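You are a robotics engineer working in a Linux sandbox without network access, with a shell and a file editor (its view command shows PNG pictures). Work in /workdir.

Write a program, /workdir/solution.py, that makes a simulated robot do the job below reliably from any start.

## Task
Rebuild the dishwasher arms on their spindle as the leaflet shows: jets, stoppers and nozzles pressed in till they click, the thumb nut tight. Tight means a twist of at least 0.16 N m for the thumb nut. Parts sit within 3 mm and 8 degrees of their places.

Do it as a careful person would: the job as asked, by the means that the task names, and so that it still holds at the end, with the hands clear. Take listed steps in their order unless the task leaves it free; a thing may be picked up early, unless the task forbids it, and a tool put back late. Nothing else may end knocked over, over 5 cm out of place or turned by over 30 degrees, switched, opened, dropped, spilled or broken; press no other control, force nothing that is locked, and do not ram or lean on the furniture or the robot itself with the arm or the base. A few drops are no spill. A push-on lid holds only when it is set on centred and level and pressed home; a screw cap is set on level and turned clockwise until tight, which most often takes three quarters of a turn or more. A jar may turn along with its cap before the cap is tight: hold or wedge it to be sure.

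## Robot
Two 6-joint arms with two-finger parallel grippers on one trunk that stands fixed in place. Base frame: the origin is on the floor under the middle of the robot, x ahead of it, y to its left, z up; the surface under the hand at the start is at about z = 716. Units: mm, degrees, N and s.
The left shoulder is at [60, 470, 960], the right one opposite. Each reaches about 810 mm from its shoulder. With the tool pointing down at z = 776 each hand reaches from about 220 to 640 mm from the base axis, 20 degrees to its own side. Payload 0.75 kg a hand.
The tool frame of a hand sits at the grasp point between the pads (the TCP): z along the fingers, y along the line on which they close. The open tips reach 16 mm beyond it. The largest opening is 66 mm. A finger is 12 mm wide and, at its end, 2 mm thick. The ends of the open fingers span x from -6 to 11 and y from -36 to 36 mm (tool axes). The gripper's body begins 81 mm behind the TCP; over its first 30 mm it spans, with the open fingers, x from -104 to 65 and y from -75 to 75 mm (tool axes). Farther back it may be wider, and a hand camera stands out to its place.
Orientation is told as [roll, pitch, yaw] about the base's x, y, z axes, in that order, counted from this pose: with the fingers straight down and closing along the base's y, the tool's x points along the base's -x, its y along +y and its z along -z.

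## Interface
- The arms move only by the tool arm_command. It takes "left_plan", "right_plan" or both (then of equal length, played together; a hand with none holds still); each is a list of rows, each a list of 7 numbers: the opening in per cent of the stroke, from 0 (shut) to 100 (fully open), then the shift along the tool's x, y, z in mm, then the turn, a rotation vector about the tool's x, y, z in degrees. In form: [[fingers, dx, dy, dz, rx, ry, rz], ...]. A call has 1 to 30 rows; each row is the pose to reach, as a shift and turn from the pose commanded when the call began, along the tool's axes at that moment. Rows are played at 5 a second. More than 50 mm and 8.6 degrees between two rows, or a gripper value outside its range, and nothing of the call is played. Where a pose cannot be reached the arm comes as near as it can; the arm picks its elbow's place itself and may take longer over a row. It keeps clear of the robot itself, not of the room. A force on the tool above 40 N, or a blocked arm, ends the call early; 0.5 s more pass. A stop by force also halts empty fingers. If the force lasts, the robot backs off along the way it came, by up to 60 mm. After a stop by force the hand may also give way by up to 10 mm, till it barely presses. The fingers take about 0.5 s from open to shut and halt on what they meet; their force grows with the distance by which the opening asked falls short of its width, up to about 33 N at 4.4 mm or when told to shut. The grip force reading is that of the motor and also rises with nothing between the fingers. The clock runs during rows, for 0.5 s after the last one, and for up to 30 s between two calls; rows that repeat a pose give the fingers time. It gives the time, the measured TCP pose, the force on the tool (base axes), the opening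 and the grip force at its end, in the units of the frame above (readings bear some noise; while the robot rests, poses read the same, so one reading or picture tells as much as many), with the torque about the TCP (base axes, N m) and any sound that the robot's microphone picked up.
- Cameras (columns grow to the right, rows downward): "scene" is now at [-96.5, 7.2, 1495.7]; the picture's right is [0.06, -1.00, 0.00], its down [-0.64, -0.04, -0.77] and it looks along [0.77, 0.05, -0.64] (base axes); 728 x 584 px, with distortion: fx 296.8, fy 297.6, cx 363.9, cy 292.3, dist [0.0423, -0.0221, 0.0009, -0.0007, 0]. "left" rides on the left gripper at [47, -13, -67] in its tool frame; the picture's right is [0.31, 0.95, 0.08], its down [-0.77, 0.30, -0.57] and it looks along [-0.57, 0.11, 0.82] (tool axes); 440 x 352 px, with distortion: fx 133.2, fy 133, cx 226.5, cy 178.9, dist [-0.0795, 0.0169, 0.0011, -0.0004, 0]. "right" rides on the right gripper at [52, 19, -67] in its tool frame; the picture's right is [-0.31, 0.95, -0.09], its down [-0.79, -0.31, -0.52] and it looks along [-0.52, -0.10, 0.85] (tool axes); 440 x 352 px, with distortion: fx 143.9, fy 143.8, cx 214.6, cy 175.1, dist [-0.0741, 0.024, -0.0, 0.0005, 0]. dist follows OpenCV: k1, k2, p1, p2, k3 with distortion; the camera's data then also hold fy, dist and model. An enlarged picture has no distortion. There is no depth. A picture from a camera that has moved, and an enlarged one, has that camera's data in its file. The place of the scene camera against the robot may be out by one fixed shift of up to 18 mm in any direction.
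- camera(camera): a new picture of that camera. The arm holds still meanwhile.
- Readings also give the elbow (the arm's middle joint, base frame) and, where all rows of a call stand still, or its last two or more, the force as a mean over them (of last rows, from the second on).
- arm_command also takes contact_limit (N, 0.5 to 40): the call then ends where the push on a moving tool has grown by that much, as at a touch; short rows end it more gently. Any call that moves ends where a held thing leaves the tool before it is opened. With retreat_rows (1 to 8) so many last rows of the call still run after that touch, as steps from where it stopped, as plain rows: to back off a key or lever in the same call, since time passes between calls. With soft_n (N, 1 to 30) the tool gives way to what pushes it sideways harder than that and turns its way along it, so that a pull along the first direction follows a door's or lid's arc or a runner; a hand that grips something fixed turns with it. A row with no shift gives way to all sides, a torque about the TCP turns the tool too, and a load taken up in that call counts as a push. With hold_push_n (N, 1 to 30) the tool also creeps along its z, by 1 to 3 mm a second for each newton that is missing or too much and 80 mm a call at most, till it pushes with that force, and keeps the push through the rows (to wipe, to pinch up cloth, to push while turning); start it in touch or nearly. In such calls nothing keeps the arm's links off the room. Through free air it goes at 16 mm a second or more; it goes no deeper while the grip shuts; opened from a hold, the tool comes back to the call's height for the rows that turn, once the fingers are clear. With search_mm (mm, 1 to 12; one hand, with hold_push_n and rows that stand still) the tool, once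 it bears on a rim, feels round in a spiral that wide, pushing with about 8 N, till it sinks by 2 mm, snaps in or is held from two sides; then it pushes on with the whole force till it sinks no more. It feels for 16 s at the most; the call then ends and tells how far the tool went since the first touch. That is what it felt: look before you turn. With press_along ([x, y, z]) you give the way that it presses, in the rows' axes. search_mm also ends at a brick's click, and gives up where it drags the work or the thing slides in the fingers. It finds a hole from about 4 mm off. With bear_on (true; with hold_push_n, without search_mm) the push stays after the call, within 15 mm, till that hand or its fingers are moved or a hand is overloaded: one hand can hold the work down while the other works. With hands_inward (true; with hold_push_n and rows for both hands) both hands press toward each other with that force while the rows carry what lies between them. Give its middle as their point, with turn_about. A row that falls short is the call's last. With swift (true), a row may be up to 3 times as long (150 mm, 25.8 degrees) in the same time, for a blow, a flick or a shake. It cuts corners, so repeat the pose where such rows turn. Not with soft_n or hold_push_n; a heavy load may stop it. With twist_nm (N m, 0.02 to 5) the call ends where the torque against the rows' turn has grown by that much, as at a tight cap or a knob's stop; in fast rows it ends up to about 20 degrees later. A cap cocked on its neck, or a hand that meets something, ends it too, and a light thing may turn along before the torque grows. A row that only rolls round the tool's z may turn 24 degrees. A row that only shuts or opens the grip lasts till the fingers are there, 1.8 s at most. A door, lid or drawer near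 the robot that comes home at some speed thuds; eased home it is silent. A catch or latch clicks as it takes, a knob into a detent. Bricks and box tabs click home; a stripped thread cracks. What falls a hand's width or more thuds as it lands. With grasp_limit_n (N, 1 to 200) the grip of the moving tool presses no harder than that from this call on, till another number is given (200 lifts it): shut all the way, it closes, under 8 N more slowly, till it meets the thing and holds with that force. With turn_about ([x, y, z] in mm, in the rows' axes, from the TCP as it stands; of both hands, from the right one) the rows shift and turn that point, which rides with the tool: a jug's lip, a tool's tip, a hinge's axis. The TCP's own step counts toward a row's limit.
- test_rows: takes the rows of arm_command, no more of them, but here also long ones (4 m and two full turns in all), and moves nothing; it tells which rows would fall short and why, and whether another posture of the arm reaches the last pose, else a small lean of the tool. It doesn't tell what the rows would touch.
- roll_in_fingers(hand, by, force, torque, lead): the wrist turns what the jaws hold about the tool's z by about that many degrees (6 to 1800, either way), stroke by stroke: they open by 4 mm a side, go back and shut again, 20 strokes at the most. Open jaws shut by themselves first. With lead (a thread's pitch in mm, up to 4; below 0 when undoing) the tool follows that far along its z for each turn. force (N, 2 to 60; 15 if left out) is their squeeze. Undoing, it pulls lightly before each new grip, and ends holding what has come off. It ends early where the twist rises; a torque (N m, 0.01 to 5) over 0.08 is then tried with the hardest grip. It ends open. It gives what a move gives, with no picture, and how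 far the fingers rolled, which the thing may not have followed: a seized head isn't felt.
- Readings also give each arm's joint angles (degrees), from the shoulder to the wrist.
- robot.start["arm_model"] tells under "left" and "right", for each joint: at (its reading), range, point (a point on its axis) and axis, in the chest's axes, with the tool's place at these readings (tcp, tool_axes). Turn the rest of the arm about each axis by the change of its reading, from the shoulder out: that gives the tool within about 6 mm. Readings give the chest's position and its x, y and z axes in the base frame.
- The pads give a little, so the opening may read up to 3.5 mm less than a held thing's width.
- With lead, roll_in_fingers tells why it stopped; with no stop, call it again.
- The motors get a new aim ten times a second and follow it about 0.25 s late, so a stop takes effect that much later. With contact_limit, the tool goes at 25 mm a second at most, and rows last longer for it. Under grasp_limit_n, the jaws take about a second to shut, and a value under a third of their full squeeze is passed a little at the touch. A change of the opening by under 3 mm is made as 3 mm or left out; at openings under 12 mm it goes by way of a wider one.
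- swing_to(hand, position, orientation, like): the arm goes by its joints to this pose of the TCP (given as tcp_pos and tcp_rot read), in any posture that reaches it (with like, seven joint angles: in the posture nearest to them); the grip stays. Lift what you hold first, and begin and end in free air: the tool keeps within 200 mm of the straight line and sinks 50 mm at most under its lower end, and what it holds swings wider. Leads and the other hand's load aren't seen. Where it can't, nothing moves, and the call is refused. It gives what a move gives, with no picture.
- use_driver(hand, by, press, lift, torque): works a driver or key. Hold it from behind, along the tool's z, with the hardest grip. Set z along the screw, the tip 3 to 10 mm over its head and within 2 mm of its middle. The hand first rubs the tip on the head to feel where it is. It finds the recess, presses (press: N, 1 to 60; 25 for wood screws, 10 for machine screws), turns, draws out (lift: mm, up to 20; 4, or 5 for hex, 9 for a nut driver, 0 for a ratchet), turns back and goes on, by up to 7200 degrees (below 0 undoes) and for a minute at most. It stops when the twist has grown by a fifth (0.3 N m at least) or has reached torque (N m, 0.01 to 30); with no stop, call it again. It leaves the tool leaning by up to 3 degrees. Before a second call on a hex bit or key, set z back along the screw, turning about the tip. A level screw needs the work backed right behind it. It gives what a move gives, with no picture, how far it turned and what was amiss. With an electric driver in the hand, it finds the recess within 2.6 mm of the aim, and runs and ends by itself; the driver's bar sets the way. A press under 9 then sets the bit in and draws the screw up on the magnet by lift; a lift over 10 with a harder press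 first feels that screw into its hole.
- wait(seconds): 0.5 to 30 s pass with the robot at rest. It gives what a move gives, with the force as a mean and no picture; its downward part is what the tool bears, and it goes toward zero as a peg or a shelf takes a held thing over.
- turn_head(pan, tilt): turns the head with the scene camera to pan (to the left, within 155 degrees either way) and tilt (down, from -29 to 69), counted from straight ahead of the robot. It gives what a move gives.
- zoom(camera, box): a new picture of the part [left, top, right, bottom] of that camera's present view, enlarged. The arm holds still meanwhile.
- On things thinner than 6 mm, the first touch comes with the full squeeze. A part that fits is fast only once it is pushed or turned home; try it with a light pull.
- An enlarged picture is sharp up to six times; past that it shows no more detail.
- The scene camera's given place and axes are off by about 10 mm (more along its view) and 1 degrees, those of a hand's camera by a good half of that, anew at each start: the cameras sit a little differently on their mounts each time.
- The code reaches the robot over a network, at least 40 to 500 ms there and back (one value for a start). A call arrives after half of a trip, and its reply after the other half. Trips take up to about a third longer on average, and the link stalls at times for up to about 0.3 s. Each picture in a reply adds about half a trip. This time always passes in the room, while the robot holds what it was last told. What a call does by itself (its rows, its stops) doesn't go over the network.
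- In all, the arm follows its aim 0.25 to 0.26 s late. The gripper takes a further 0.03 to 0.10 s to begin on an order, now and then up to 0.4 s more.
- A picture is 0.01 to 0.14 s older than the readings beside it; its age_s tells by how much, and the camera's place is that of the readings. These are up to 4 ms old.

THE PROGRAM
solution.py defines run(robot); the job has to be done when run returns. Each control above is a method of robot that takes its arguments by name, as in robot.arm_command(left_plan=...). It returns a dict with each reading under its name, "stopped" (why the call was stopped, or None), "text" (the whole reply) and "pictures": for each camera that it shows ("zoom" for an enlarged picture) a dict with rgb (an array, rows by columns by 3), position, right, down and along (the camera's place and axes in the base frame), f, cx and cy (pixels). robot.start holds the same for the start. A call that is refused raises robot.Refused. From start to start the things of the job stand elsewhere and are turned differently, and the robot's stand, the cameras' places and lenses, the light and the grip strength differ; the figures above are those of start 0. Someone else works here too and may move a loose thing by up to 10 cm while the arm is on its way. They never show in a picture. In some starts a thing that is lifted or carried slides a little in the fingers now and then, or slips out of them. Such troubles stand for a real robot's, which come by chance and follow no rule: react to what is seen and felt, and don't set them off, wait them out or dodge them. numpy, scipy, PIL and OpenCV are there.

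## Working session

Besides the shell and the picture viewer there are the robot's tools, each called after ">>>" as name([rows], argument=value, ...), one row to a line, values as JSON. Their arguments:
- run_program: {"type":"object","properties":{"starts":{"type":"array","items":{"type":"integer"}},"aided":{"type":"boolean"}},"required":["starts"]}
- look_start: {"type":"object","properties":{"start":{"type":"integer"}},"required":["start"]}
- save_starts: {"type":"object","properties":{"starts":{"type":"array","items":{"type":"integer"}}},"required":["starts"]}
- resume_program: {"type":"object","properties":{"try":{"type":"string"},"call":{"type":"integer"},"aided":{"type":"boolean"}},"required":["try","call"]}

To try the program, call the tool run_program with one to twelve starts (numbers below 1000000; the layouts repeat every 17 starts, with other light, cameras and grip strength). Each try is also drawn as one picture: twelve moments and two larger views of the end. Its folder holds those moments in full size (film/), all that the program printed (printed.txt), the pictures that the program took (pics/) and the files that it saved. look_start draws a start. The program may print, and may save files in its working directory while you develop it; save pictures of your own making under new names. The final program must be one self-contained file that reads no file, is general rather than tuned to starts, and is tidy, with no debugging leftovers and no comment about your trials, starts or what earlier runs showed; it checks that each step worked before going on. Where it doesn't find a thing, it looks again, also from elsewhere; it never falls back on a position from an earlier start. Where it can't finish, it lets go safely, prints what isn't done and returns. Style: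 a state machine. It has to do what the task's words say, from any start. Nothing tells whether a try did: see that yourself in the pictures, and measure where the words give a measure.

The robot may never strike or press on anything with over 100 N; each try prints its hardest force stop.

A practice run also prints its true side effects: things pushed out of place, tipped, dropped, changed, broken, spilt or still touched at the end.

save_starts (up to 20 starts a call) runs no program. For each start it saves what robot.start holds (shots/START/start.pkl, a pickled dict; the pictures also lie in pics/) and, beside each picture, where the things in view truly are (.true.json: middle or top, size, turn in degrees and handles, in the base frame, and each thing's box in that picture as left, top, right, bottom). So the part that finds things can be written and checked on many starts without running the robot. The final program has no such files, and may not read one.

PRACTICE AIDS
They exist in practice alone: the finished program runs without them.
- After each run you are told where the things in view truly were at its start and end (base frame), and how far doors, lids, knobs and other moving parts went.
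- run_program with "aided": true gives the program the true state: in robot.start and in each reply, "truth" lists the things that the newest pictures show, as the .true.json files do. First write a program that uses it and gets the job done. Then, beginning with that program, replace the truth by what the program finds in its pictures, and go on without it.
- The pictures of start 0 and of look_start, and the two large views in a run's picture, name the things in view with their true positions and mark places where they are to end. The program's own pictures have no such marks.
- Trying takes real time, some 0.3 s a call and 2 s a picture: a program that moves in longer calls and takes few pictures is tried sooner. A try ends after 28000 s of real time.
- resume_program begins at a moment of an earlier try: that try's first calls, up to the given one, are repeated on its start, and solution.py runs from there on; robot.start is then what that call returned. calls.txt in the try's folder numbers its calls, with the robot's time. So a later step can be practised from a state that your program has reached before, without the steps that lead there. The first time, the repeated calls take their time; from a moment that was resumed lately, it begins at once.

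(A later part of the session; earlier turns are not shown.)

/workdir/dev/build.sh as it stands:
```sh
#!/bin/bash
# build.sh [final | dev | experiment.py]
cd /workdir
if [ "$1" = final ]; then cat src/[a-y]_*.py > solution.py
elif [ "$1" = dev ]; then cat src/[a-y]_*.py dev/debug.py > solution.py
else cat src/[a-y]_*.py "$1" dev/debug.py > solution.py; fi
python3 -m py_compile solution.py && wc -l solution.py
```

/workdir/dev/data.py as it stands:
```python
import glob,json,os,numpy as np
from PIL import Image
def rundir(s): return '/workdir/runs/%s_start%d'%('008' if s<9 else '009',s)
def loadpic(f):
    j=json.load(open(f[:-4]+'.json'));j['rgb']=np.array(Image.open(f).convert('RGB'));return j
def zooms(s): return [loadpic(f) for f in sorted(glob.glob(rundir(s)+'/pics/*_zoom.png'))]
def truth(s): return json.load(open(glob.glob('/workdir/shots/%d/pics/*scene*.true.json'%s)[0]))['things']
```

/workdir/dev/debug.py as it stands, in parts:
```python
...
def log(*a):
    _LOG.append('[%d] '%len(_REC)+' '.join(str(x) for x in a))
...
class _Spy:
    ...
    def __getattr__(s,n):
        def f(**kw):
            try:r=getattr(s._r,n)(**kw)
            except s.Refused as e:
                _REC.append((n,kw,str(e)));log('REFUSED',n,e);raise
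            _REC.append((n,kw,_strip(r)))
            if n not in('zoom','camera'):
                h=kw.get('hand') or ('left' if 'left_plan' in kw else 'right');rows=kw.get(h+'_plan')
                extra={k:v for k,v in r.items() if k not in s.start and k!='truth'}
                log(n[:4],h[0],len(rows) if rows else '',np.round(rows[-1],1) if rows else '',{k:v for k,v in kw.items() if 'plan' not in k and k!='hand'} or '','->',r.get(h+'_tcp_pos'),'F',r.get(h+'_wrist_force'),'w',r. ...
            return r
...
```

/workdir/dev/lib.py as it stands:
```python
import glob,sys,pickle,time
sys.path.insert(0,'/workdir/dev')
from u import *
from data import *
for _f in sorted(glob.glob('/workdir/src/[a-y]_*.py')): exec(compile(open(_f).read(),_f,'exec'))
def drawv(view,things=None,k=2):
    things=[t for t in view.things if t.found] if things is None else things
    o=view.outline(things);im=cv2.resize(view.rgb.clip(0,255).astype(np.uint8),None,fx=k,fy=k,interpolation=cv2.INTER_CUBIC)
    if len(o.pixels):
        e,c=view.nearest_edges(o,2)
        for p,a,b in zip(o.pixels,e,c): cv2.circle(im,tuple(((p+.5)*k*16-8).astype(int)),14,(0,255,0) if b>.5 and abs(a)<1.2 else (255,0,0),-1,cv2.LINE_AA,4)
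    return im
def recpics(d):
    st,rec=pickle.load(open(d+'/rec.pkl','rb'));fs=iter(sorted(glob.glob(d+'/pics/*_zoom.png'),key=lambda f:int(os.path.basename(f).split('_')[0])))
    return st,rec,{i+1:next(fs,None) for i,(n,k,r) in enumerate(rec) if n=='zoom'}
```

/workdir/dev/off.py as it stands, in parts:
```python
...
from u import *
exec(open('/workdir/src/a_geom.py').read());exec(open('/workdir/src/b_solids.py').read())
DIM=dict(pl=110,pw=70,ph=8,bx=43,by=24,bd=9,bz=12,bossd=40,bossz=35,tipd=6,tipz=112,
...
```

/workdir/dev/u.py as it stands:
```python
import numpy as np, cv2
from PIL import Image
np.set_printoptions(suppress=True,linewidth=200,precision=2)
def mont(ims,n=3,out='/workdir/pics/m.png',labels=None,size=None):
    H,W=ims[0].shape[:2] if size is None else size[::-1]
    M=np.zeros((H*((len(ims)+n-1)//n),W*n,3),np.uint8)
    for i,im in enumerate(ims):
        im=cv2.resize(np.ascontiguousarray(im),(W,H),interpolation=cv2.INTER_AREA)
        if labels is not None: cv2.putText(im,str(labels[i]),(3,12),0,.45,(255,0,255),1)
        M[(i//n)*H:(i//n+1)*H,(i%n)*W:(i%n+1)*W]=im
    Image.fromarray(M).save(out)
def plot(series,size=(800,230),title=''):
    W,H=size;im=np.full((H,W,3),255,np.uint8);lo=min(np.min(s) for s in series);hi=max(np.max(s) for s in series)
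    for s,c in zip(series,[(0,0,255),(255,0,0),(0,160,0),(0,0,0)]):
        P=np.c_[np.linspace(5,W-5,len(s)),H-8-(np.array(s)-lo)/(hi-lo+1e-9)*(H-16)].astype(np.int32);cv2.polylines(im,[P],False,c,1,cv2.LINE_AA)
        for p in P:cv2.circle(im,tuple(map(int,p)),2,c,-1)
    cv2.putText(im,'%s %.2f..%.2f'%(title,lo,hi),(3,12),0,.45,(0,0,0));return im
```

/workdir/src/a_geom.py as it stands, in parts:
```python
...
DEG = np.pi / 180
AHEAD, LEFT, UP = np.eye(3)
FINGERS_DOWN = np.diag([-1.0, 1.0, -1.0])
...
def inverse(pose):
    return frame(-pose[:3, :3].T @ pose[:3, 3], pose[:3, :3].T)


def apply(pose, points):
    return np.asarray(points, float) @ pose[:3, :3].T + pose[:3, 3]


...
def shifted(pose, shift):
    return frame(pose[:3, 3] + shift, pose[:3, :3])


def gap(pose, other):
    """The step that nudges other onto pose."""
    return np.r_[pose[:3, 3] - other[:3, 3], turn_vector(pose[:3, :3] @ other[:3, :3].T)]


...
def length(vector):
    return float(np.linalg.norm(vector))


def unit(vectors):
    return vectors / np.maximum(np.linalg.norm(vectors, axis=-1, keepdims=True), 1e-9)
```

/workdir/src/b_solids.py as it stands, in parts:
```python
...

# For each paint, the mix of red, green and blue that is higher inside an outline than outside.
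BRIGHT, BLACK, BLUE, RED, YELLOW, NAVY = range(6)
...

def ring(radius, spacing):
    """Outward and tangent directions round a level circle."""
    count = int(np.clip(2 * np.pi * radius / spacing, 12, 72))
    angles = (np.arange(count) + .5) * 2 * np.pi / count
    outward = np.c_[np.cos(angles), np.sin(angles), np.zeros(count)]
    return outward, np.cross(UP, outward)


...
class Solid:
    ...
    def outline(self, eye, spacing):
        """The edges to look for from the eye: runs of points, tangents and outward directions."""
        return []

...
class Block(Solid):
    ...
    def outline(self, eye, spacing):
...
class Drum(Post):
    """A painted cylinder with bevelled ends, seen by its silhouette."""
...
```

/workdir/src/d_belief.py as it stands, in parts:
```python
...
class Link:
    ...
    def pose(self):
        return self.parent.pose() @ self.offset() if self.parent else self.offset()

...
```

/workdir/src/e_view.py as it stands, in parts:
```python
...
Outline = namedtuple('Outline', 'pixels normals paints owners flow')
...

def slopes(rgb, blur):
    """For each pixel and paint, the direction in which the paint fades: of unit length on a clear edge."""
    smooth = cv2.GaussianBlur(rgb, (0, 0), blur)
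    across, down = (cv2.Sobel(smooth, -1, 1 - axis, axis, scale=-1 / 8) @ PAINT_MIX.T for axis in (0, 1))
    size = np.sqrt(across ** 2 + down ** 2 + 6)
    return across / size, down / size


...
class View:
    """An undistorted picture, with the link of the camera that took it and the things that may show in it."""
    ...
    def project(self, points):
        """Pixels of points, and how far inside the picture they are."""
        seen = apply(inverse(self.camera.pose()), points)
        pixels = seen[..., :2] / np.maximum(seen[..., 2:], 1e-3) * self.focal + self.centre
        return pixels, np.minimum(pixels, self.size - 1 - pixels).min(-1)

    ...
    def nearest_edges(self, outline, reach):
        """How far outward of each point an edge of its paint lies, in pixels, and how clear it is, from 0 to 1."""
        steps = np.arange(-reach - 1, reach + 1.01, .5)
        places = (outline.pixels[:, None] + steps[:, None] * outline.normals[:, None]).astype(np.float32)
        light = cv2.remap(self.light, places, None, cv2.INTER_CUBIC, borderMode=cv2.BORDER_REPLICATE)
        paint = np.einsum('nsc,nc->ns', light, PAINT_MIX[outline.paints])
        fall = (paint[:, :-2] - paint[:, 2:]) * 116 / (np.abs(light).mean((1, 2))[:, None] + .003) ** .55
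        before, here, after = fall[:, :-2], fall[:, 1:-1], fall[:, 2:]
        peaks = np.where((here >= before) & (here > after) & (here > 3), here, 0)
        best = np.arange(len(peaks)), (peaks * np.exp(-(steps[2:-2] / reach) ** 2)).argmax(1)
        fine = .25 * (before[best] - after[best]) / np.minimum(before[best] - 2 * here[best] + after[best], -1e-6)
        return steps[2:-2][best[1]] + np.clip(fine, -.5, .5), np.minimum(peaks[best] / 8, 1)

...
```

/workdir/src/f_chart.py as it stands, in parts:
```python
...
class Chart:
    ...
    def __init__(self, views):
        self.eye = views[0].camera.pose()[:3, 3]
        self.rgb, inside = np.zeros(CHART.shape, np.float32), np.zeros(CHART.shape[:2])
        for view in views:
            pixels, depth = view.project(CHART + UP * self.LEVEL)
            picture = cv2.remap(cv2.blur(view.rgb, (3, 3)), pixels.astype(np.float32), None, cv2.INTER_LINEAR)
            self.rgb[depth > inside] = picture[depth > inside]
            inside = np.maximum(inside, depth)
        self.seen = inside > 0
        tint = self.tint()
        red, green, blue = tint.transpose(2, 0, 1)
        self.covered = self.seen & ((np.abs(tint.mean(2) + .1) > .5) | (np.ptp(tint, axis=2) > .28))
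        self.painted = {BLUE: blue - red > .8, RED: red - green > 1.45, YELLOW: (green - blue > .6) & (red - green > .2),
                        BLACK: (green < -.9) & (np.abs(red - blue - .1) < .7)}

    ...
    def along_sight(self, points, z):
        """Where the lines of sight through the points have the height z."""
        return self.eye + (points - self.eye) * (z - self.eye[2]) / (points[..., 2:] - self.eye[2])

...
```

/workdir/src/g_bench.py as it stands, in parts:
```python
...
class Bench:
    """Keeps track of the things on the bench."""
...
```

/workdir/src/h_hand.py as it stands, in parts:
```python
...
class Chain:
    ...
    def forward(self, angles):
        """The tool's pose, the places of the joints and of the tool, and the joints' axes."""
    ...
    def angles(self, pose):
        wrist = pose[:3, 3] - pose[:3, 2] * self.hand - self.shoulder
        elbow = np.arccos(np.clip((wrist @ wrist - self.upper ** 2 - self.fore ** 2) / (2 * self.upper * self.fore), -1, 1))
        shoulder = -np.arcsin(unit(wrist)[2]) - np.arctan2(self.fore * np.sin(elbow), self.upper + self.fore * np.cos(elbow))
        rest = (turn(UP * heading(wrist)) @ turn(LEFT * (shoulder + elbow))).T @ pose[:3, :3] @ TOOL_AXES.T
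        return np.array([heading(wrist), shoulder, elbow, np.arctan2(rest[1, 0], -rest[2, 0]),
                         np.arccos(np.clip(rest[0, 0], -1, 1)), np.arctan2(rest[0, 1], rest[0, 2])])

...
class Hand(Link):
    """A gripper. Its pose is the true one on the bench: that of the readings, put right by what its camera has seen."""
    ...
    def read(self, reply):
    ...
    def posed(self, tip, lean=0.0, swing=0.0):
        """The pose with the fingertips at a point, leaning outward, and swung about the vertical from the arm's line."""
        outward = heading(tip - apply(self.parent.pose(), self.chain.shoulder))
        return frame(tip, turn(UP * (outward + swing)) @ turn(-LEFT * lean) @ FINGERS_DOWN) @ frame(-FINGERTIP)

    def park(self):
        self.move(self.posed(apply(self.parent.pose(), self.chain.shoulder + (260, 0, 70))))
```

View /workdir/pics/m.png

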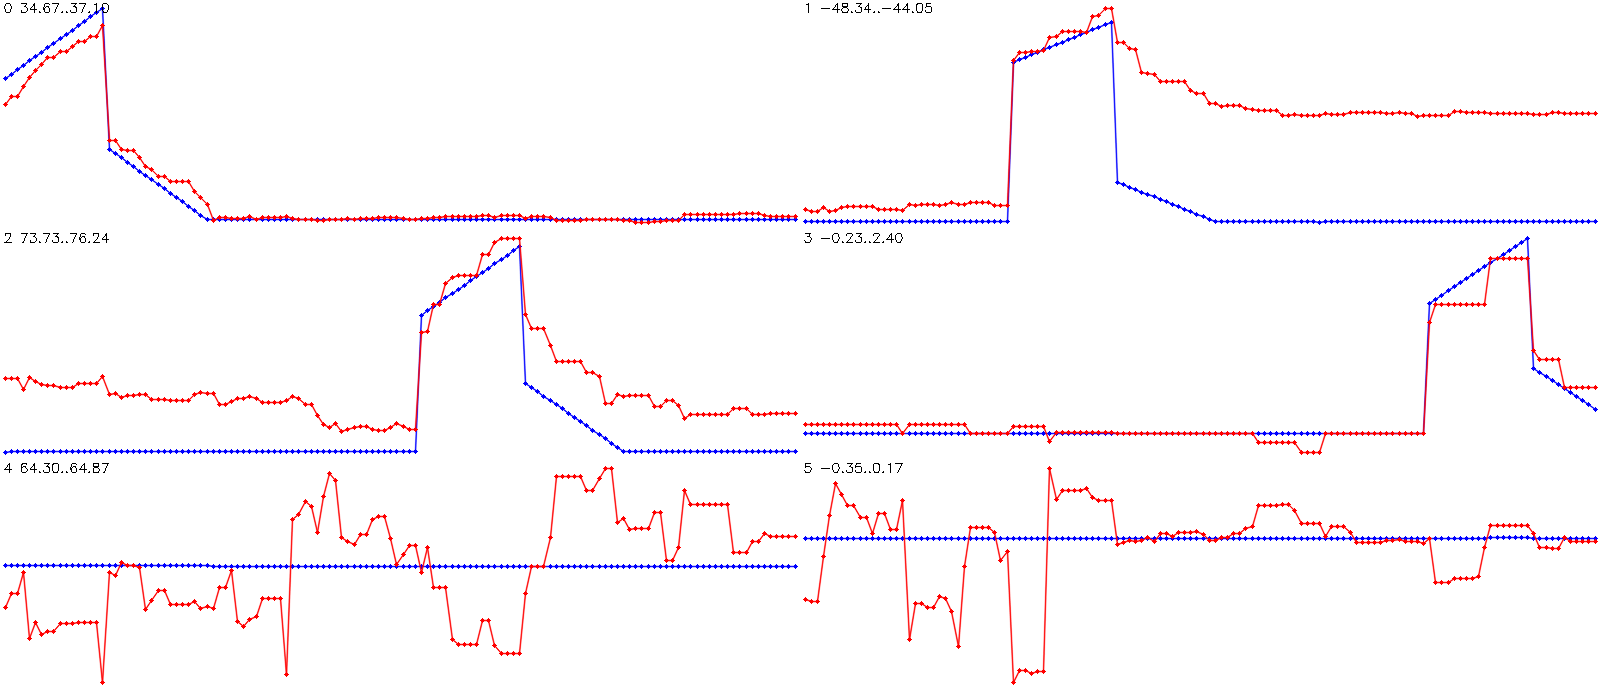

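```bash
cd /workdir; sed -i "s/if k not in s.start and k!='truth'}/if k not in s.start and k!='truth' and 'allow' not in k and 'mean' not in k}/" dev/debug.py; cat > dev/x2.py <<'E'
def run(robot):
    b=Bench(robot);L,R=Hand(b,'left'),Hand(b,'right');L.park()
    rng=np.random.default_rng(1);S={}
    def sync(T):
        R.read(robot.swing_to(hand='right',position=T[:3,3].tolist(),orientation=Rotation.from_matrix(T[:3,:3]@FINGERS_DOWN).as_euler('xyz',degrees=True).tolist()));R.aim=T
    def play(P,**k):
        r=R.play([inverse(R.aim)@p for p in P],**k);R.aim=P[-1];return r
    def way(A,T,stride):
        g=gap(T,A);n=int(max(length(g[:3])/stride,length(g[3:])/(7*DEG)))+1
        return R.way(R.chain.angles(A),R.chain.angles(T),n)[1:]
    def go(T,stride=40):return play(way(R.aim,T,stride))
    sync(R.reading)
    for x,y,lean,sw in((450,-330,0,0),(470,-200,0,0),(470,-90,10,0),(480,10,28,0),(400,-420,0,30),(460,-130,15,25)):
        T=inverse(b.base.pose())@R.posed(np.array([x,y,140.]),lean*DEG,sw*DEG)
        def err(z):return apply(R.reading,[2.5,0,28])-apply(shifted(T,UP*z),[2.5,0,28])
        def come():
            go(shifted(T,np.r_[-40,-30,0]+rng.uniform(-40,30,3)*[1,1,0]+UP*60));go(shifted(T,UP*65))
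        for name,gain in(('open',0),('g.5',.5),('g1',1)):
            come();c=np.zeros(3)
            for z in(30,18,10,5,0,-5):
                go(shifted(T,UP*z+c),10);e=err(z);S.setdefault((name,z),[]).append(e)
                if z>0:c-=e*gain*[1,1,0]
        come();c=np.zeros(3);go(T,10)
        for k in range(4):
            e=err(0);S.setdefault(('again',k),[]).append(e);c-=e*.8;A=shifted(T,c+UP*25);play(way(R.aim,A,13)+way(A,shifted(T,c),8))
        come();c=np.zeros(3);go(shifted(T,UP*20),10)
        for z in(15,10,5,0):
            q=R.chain.angles(shifted(T,c+UP*z));q0=R.chain.angles(R.aim)
            play([R.chain.forward(q0+(q-q0)*(i+1)/7+a*DEG*np.array([.6,0,.9,1,1,0]))[0] for i,a in enumerate((1,-.9,.75,-.6,.45,-.3,0))])
            e=err(z);S.setdefault(('dither',z),[]).append(e);c-=e*.7*[1,1,0]
        for k in range(6):
            e=err(0);c-=e*.6*[1,1,0];go(shifted(T,c));S.setdefault(('nudge',k),[]).append(err(0))
    for k,v in S.items():log('RES',k,np.linalg.norm(np.array(v)[:,:2],axis=1).round(1),'mean',np.mean(v,0).round(1))
E
dev/build.sh dev/x2.py
```

```text
941 solution.py
```

>>> run_program(starts=[1,2], aided=true)

```text
start 1: the program ran to its end; ended at 340 s after 266 calls; force stops 0; side effects: none; picture: runs/011_start1/film.png
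truly, at the start (base frame, mm): thrust washer middle [511.0, 231.0, 723.0], turned -70.0 degrees; wash arm middle [538.0, -88.0, 733.0], turned -73.0 degrees; spacer bush middle [569.0, 195.0, 728.0], turned -101.0 degrees; rinse arm middle [612.0, -88.0, 730.0], turned -84.0 degrees; wash jet middle [317.0, 130.0, 737.0], turned -48.0 degrees; wash jet middle [336.0, -385.0, 737.0], turned 130.0 degrees; wash jet middle [346.0, 164.0, 737.0], turned -126.0 degrees; wash jet middle [352.0, -426.0, 737.0], turned -171.0 degrees; wash jet middle [375.0, 198.0, 737.0], turned 43.0 degrees; wash jet middle [409.0, 170.0, 737.0], turned -74.0 degrees; clean-out stopper middle [419.0, -352.0, 737.0], turned -22.0 degrees; clean-out stopper middle [435.0, -392.0, 737.0], turned 76.0 degrees; rinse nozzle middle [351.0, 101.0, 737.0], turned 58.0 degrees; rinse nozzle middle [380.0, 136.0, 737.0], turned 24.0 degrees; rinse nozzle middle [377.0, -368.0, 737.0], turned -78.0 degrees; rinse nozzle middle [394.0, -409.0, 737.0], turned -51.0 degrees
truly, at the end (base frame, mm): thrust washer middle [511.0, 231.0, 723.0], turned -70.0 degrees; wash arm middle [538.0, -88.0, 733.0], turned -73.0 degrees; spacer bush middle [569.0, 195.0, 728.0], turned -101.0 degrees; rinse arm middle [612.0, -88.0, 730.0], turned -84.0 degrees; wash jet middle [317.0, 130.0, 737.0], turned -48.0 degrees; wash jet middle [336.0, -385.0, 737.0], turned 130.0 degrees; wash jet middle [346.0, 164.0, 737.0], turned -126.0 degrees; wash jet middle [352.0, -426.0, 737.0], turned -171.0 degrees; wash jet middle [375.0, 198.0, 737.0], turned 43.0 degrees; wash jet middle [409.0, 170.0, 737.0], turned -74.0 degrees; clean-out stopper middle [419.0, -352.0, 737.0], turned -22.0 degrees; clean-out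 stopper middle [435.0, -392.0, 737.0], turned 76.0 degrees; rinse nozzle middle [351.0, 101.0, 737.0], turned 58.0 degrees; rinse nozzle middle [380.0, 136.0, 737.0], turned 24.0 degrees; rinse nozzle middle [377.0, -368.0, 737.0], turned -78.0 degrees; rinse nozzle middle [394.0, -409.0, 737.0], turned -51.0 degrees

start 2: the program ran to its end; ended at 332 s after 266 calls; force stops 0; side effects: none; picture: runs/011_start2/film.png
truly, at the start (base frame, mm): thrust washer middle [486.0, 51.0, 723.0], turned -82.0 degrees; wash arm middle [608.0, -208.0, 733.0], turned -92.0 degrees; spacer bush middle [647.0, 81.0, 728.0], turned -67.0 degrees; rinse arm middle [545.0, -173.0, 730.0], turned -96.0 degrees; wash jet middle [344.0, 121.0, 737.0], turned 115.0 degrees; wash jet middle [361.0, 81.0, 737.0], turned -139.0 degrees; wash jet middle [386.0, 139.0, 737.0], turned -62.0 degrees; wash jet middle [403.0, 98.0, 737.0], turned 23.0 degrees; wash jet middle [427.0, 156.0, 737.0], turned 4.0 degrees; wash jet middle [363.0, -438.0, 737.0], turned -83.0 degrees; clean-out stopper middle [393.0, -404.0, 737.0], turned -67.0 degrees; clean-out stopper middle [426.0, -433.0, 737.0], turned -170.0 degrees; rinse nozzle middle [444.0, 115.0, 737.0], turned -142.0 degrees; rinse nozzle middle [367.0, -501.0, 737.0], turned -173.0 degrees; rinse nozzle middle [334.0, -472.0, 737.0], turned 155.0 degrees; rinse nozzle middle [396.0, -467.0, 737.0], turned 88.0 degrees
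truly, at the end (base frame, mm): thrust washer middle [486.0, 51.0, 723.0], turned -82.0 degrees; wash arm middle [608.0, -208.0, 733.0], turned -92.0 degrees; spacer bush middle [647.0, 81.0, 728.0], turned -67.0 degrees; rinse arm middle [545.0, -173.0, 730.0], turned -96.0 degrees; wash jet middle [344.0, 121.0, 737.0], turned 115.0 degrees; wash jet middle [361.0, 81.0, 737.0], turned -139.0 degrees; wash jet middle [386.0, 139.0, 737.0], turned -62.0 degrees; wash jet middle [403.0, 98.0, 737.0], turned 23.0 degrees; wash jet middle [427.0, 156.0, 737.0], turned 4.0 degrees; wash jet middle [363.0, -438.0, 737.0], turned -83.0 degrees; clean-out stopper middle [393.0, -404.0, 737.0], turned -67.0 degrees; clean-out stopper middle [426.0, -433.0, 737.0], turned -170.0 degrees; rinse nozzle middle [444.0, 115.0, 737.0], turned -142.0 degrees; rinse nozzle middle [367.0, -501.0, 737.0], turned -173.0 degrees; rinse nozzle middle [334.0, -472.0, 737.0], turned 155.0 degrees; rinse nozzle middle [396.0, -467.0, 737.0], turned 88.0 degrees
```

```bash
cd /workdir; for s in 1 2; do grep swin runs/011_start$s/log.txt | cut -c150-; grep RES runs/011_start$s/log.txt | cut -c11- > /tmp/r$s; done; paste /tmp/r1 /tmp/r2; head -3 runs/011_start1/calls.txt
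```

```text
9, -0.5, 3.3] w 66.1 t 3.5  
, -0.7, 4.9] w 66.1 t 3.7  
('open', 30) [1.3 1.8 1.5 2.6 0.9 1. ] mean [-1.  -0.8 -2. ]	('open', 30) [1.3 0.1 1.3 3.6 2.4 1.6] mean [-1.3 -0.3 -1.2]
('open', 18) [0.7 1.4 1.6 2.3 0.9 1.7] mean [-1.1 -0.8 -1.9]	('open', 18) [1.  0.2 1.6 3.3 1.4 1.5] mean [-0.9 -0.2 -1.1]
('open', 10) [1.3 1.7 1.8 2.6 0.6 1.1] mean [-1.2 -0.8 -2.1]	('open', 10) [0.6 0.3 2.3 3.2 1.4 2.3] mean [-1.  -0.6 -1.4]
('open', 5) [0.8 2.  2.3 2.5 0.6 2.1] mean [-1.4 -0.9 -2.5]	('open', 5) [0.7 0.4 2.1 2.3 1.4 2.1] mean [-0.7 -0.4 -1.5]
('open', 0) [0.9 1.  2.1 3.  1.1 1.7] mean [-1.3 -0.8 -2.1]	('open', 0) [0.6 0.7 1.8 2.4 1.3 1.1] mean [-0.6 -0.5 -1. ]
('open', -5) [1.2 1.6 1.8 2.4 0.2 1.2] mean [-1.1 -0.8 -2.2]	('open', -5) [1.  0.6 2.4 2.7 1.2 1.3] mean [-0.9 -0.7 -0.9]
('g.5', 30) [1.1 1.5 1.3 2.4 1.4 1.9] mean [-1.1 -1.  -1.9]	('g.5', 30) [1.6 0.  2.2 2.1 0.5 2.2] mean [-0.3 -1.1 -0.8]
('g.5', 18) [1.  0.6 0.9 0.9 0.6 0.6] mean [-0.5 -0.4 -1.8]	('g.5', 18) [0.7 0.7 1.5 1.8 0.5 2.2] mean [-0.5 -0.7 -1. ]
('g.5', 10) [0.4 0.3 0.7 0.5 0.4 0.9] mean [-0.4 -0.2 -1.8]	('g.5', 10) [0.7 0.2 0.6 0.9 0.1 1. ] mean [-0.2 -0.4 -1.2]
('g.5', 5) [0.5 0.2 0.3 0.7 0.3 0.1] mean [-0.1 -0.1 -2. ]	('g.5', 5) [0.5 1.  0.5 0.4 0.6 0.6] mean [-0.1 -0.1 -1.7]
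('g.5', 0) [0.1 0.6 0.4 0.4 0.2 0.2] mean [-0.1 -0.2 -2.2]	('g.5', 0) [0.5 1.  0.6 0.1 0.8 0.4] mean [-0.2  0.1 -1.7]
('g.5', -5) [0.4 0.7 0.1 0.4 0.4 0.5] mean [-0.1 -0.  -2. ]	('g.5', -5) [0.8 0.6 0.6 1.2 1.4 0.8] mean [-0.4  0.  -1.6]
('g1', 30) [1.7 2.1 1.7 2.4 0.5 1.7] mean [-1.3 -0.8 -2. ]	('g1', 30) [0.7 1.9 1.9 2.3 0.8 2.3] mean [-0.9 -0.9 -0.9]
('g1', 18) [0.6 0.4 0.5 0.4 0.1 0.3] mean [ 0.   0.1 -2.1]	('g1', 18) [0.9 1.3 1.6 0.7 0.6 1.2] mean [-0.1  0.1 -1.2]
('g1', 10) [0.7 0.5 0.5 0.2 0.4 0.8] mean [ 0.   0.1 -2. ]	('g1', 10) [0.5 0.5 0.5 1.  1.  1.3] mean [-0.3  0.1 -1.3]
('g1', 5) [1.1 0.1 0.4 0.7 0.3 0.1] mean [ 0.2  0.3 -2. ]	('g1', 5) [0.3 0.3 1.1 0.5 0.7 0.5] mean [ 0.1  0.  -1.4]
('g1', 0) [0.9 0.4 0.5 0.6 0.4 0.3] mean [-0.  -0.1 -2.2]	('g1', 0) [0.4 0.3 0.5 0.8 0.8 0.9] mean [ 0.2  0.1 -1.5]
('g1', -5) [0.6 0.3 0.5 0.3 0.5 0.4] mean [ 0.  -0.1 -2.3]	('g1', -5) [0.8 0.3 1.2 0.5 1.1 1.5] mean [ 0.  -0.1 -1.6]
('again', 0) [1.1 1.1 1.3 1.9 0.5 2.3] mean [-1.  -0.7 -1.9]	('again', 0) [1.2 1.3 1.5 1.7 1.3 2.1] mean [-0.4 -0.5 -0.9]
('again', 1) [0.6 0.8 0.4 1.  0.3 0.7] mean [-0.1 -0.3 -0.9]	('again', 1) [0.8 1.1 0.1 0.6 1.6 0.6] mean [-0.6 -0.4 -0.7]
('again', 2) [0.4 0.2 0.3 0.1 0.4 0.7] mean [-0.2 -0.1 -0.1]	('again', 2) [1.5 2.9 0.6 1.8 0.9 0.6] mean [-0.1  0.  -0.9]
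('again', 3) [0.4 0.  0.3 0.3 0.2 0.4] mean [0.1 0.  0.4]	('again', 3) [1.2 3.1 0.9 0.7 0.9 1.1] mean [ 0.1  0.3 -0.3]
('dither', 15) [1.5 0.7 1.5 1.9 0.8 2.5] mean [-1.  -0.9 -3.5]	('dither', 15) [2.6 3.2 1.1 3.  1.3 3.7] mean [-1.8 -1.5 -3.9]
('dither', 10) [2.6 0.7 1.1 2.5 0.4 1.6] mean [-1.  -0.9 -4.6]	('dither', 10) [1.8 2.3 2.7 2.7 2.4 3.3] mean [-1.8 -1.8 -4.3]
('dither', 5) [0.5 0.8 0.6 1.2 1.2 1.5] mean [-0.1  0.3 -4.1]	('dither', 5) [0.6 0.8 2.8 3.1 1.9 0.3] mean [-1.2 -0.4 -6.4]
('dither', 0) [1.3 1.5 1.  0.5 0.  0.6] mean [ 0.1 -0.3 -4.1]	('dither', 0) [2.  2.2 1.8 0.6 1.4 0.9] mean [ 0.9 -0.2 -4.9]
('nudge', 0) [0.7 1.2 1.1 0.8 0.  0.6] mean [-0.3 -0.2 -4.8]	('nudge', 0) [1.7 0.6 1.1 0.6 1.4 0.9] mean [ 0.5 -0.2 -5.7]
('nudge', 1) [0.6 1.1 1.3 0.9 0.  0.6] mean [-0.5 -0.3 -5. ]	('nudge', 1) [1.8 0.3 1.3 0.6 0.7 0.2] mean [ 0.2 -0.1 -6. ]
('nudge', 2) [0.6 0.5 1.5 1.1 0.  0.6] mean [-0.5 -0.2 -5.2]	('nudge', 2) [1.5 0.6 1.2 0.9 0.6 0.3] mean [ 0.   0.1 -6.1]
('nudge', 3) [0.6 0.5 0.8 1.1 0.  0.6] mean [-0.2 -0.1 -5.2]	('nudge', 3) [1.6 1.1 1.3 1.6 1.3 0.3] mean [-0.3  0.2 -6.2]
('nudge', 4) [0.6 0.5 0.8 0.8 0.  0.7] mean [-0.2 -0.  -5.6]	('nudge', 4) [1.8 1.1 1.2 0.6 1.4 0.3] mean [-0.6  0.  -6.9]
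('nudge', 5) [0.3 0.5 0.4 0.6 0.1 0.7] mean [-0.  -0.  -5.4]	('nudge', 5) [0.8 1.1 0.5 0.7 1.4 0.3] mean [-0.6 -0.1 -7.2]
1 2.4 s arm_command
2 3.5 s swing_to
3 5.8 s arm_command
```

```bash
cd /workdir/dev; cat > t8.py <<'E'
from lib import *
from scipy.optimize import least_squares
for s in(2,5,12,14):
    b,chart=pickle.load(open('/tmp/bench%d.pkl'%s,'rb'));v=View(zooms(s)[3],b.camera,[]);T=b.camera.pose()
    g=v.rgb.mean(2).clip(0,255).astype(np.uint8);L=cv2.createLineSegmentDetector().detect(g)[0][:,0];d=L[:,2:]-L[:,:2];ln=np.hypot(*d.T)
    ray=lambda p:np.c_[(p-v.centre)/v.focal,np.ones(len(p))]@T[:3,:3].T
    k=(ln>50)&(abs(d[:,1])>2*abs(d[:,0]));N=unit(np.cross(ray(L[k,:2]),ray(L[k,2:])))*ln[k,None];w=np.ones(len(N))
    for i in range(10):u=np.linalg.svd(N*w[:,None])[2][2];w=1/np.sqrt(1+(N@u/.3)**2)
    print(s,'leaflet lean',np.degrees(np.arccos(abs(u[2]))))
N={0:(542,-362,589,286),1:(630,-313,542,283),2:(508,-494,583,166),3:(518,-399,498,339),4:(696,171,597,175),5:(448,139,583,248),6:(569,-407,532,197),7:(561,124,582,221),8:(577,202,556,293),9:(538,126,538,192),10:(562,-386,560,198),11:(524,55,594,186),12:(474,171,530,175),13:(578,103,543,189),14:(645,-403,614,256),15:(647,122,588,206),16:(584,-387,541,362)}
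R=[]
for s,n in N.items():
    b,chart=pickle.load(open('/tmp/bench%d.pkl'%s,'rb'));views=[View(z,b.camera,[]) for z in zooms(s)[:3]];row=[]
    for j in(0,1):
        p=chart.along_sight(np.r_[n[2*j:2*j+2],16.],9);v=max(views,key=lambda v:v.project(p)[1]);x=np.r_[p[:2],31+j,16,1+j];z0=3*(1-j)
        eye=v.camera.pose()[:3,3]-[p[0],p[1],0]
        def pts(x):
            r=Drum(0,31+j,z0,16,(.3,1+j)).outline(eye,1);P,Tn,No=(np.vstack([a[i] for a in r]) for i in range(3))
            rad=np.hypot(P[:,0],P[:,1]);top=P[:,2]>15.9;sh=(P[:,2]>14.9-j)&~top
            Q=P.copy();Q[:,:2]*=((rad+(x[2]-31-j)/2-top*(x[4]-1-j))/rad)[:,None];Q[:,2]+=(top|sh)*(x[3]-16)-sh*(x[4]-1-j)
            return Q+[x[0],x[1],0],Tn,No
        for reach in(5,3,2):
            P,Tn,No=pts(x);uv=v.project(P)[0];nn=unit(v.project(P+.01*Tn)[0]-uv)[:,::-1]*(1,-1);nn*=np.sign(((v.project(P+.01*No)[0]-uv)*nn).sum(1))[:,None]
            e,c=v.nearest_edges(Outline(uv,nn,np.full(len(uv),YELLOW),0,0),reach)
            x=least_squares(lambda x:np.r_[c*(((v.project(pts(x)[0])[0]-uv)*nn).sum(1)-e),(x[4]-1-j)*10],x,loss='soft_l1',f_scale=.5).x
        low=(P[:,2]<z0+.5)&(nn[:,1]>.6);G=lambda k:cv2.remap(v.light,(uv+nn*k)[low][None].astype(np.float32),None,1)[0,:,1].mean()
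        row+=[*x[2:4],G(2.2)/G(14)]
    R.append(row)
R=np.array(R);print(R.mean(0),R.min(0),R.max(0),(R[:,3:]-R[:,:3]).min(0),sep='\n')
E
python3 t8.py
```

```text
2 leaflet lean 30.095125640736885
5 leaflet lean 30.214038912802767
12 leaflet lean 30.168411311587143
14 leaflet lean 30.198385988459144
[31.14 17.75  0.23 28.63 19.28  0.69]
[28.58 16.    0.12 25.37 16.    0.44]
[52.93 19.55  1.01 30.98 21.2   0.76]
[-27.56  -1.81  -0.37]
```

```bash
cd /workdir/src; python3 - <<'E'
s=open('b_solids.py').read()
a=s.index("# For each paint");b=s.index("def ring")
s=s[:a]+'''# For each paint, the mix of red, green, blue and warmth that is higher inside an outline than outside.
BRIGHT, BLACK, BLUE, RED, YELLOW, NAVY, BRASS = range(7)
PAINT_MIX = np.array([[.5, 0, .5, 0], [-.4, -.5, -.3, 0], [-.8, 0, .6, 0], [.6, -.8, 0, 0], [.8, 0, -.8, 0],
                      [-.3, -1, 1, 0], [0, 0, 0, 1]], np.float32)


'''+s[b:]
open('b_solids.py','w').write(s)
s=open('e_view.py').read()
s=s.replace('''def slopes(''','''def with_warmth(colours, floor, scale):
    """The colours with a fourth channel that tells red from blue whatever the shading."""
    red, blue = colours[..., 0], colours[..., 2]
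    return np.dstack([colours, scale * (red - blue) / (red + blue + floor)])


def slopes(''')
s=s.replace("smooth = cv2.GaussianBlur(rgb, (0, 0), blur)","smooth = with_warmth(cv2.GaussianBlur(rgb, (0, 0), blur), 30, 120)")
s=s.replace('''        paint = np.einsum('nsc,nc->ns', light, PAINT_MIX[outline.paints])
        fall = (paint[:, :-2] - paint[:, 2:]) * 116 / (np.abs(light).mean((1, 2))[:, None] + .003) ** .55
''','''        exposure = 116 / (np.abs(light).mean((1, 2))[:, None] + .003) ** .55
        paint = np.einsum('nsc,nc->ns', with_warmth(light, .012, 60 / exposure), PAINT_MIX[outline.paints]) * exposure
        fall = paint[:, :-2] - paint[:, 2:]
''')
open('e_view.py','w').write(s)
s=open('f_chart.py').read()
s=s.replace('''        self.painted = {BLUE: blue - red > .8, RED: red - green > 1.45, YELLOW: (green - blue > .6) & (red - green > .2),
                        BLACK: (green < -.9) & (np.abs(red - blue - .1) < .7)}''','''        golden = (green - blue > .5) & (red - green > .15)
        self.painted = {BLUE: (blue - red > .7) & (blue - green > .45), RED: (red - green > 1.2) & (red - blue > 1),
                        YELLOW: golden, BRASS: golden, BLACK: (green < -.7) & (np.abs(red - blue - .25) < .7)}''')
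open('f_chart.py','w').write(s)
E
cd ../dev; sed -i 's/np.full(len(uv),YELLOW)/np.full(len(uv),BRASS)/; s/^for s in(2,5,12,14)/for s in()/' t8.py; cat >> t8.py <<'E'
print(R.T)
E
python3 t8.py
```

```text
[31.14 17.69  0.3  30.3  17.55  0.6 ]
[30.66 16.    0.2  17.36 15.08  0.36]
[31.65 18.26  0.96 31.58 51.8   0.69]
[-13.59  -2.92  -0.4 ]
[[31.07 31.15 30.94 31.65 30.81 31.29 31.06 31.23 31.27 31.08 31.29 31.17 30.93 31.23 31.48 30.66 31.  ]
 [17.6  17.53 17.66 17.68 17.98 18.26 17.76 18.   17.5  17.88 17.93 18.2  17.95 17.94 17.25 17.57 16.  ]
 [ 0.21  0.22  0.2   0.25  0.3   0.3   0.24  0.33  0.25  0.3   0.28  0.3   0.29  0.27  0.21  0.24  0.96]
 [31.05 30.92 17.36 31.17 30.97 31.07 30.91 31.24 31.58 31.06 31.25 31.46 31.1  30.92 31.31 30.67 31.03]
 [15.33 15.23 51.8  15.59 15.52 15.38 15.08 15.46 15.65 15.4  15.22 15.28 15.12 15.45 15.65 15.2  15.93]
 [ 0.57  0.62  0.36  0.61  0.63  0.63  0.58  0.69  0.69  0.6   0.63  0.64  0.66  0.58  0.65  0.53  0.56]]
```

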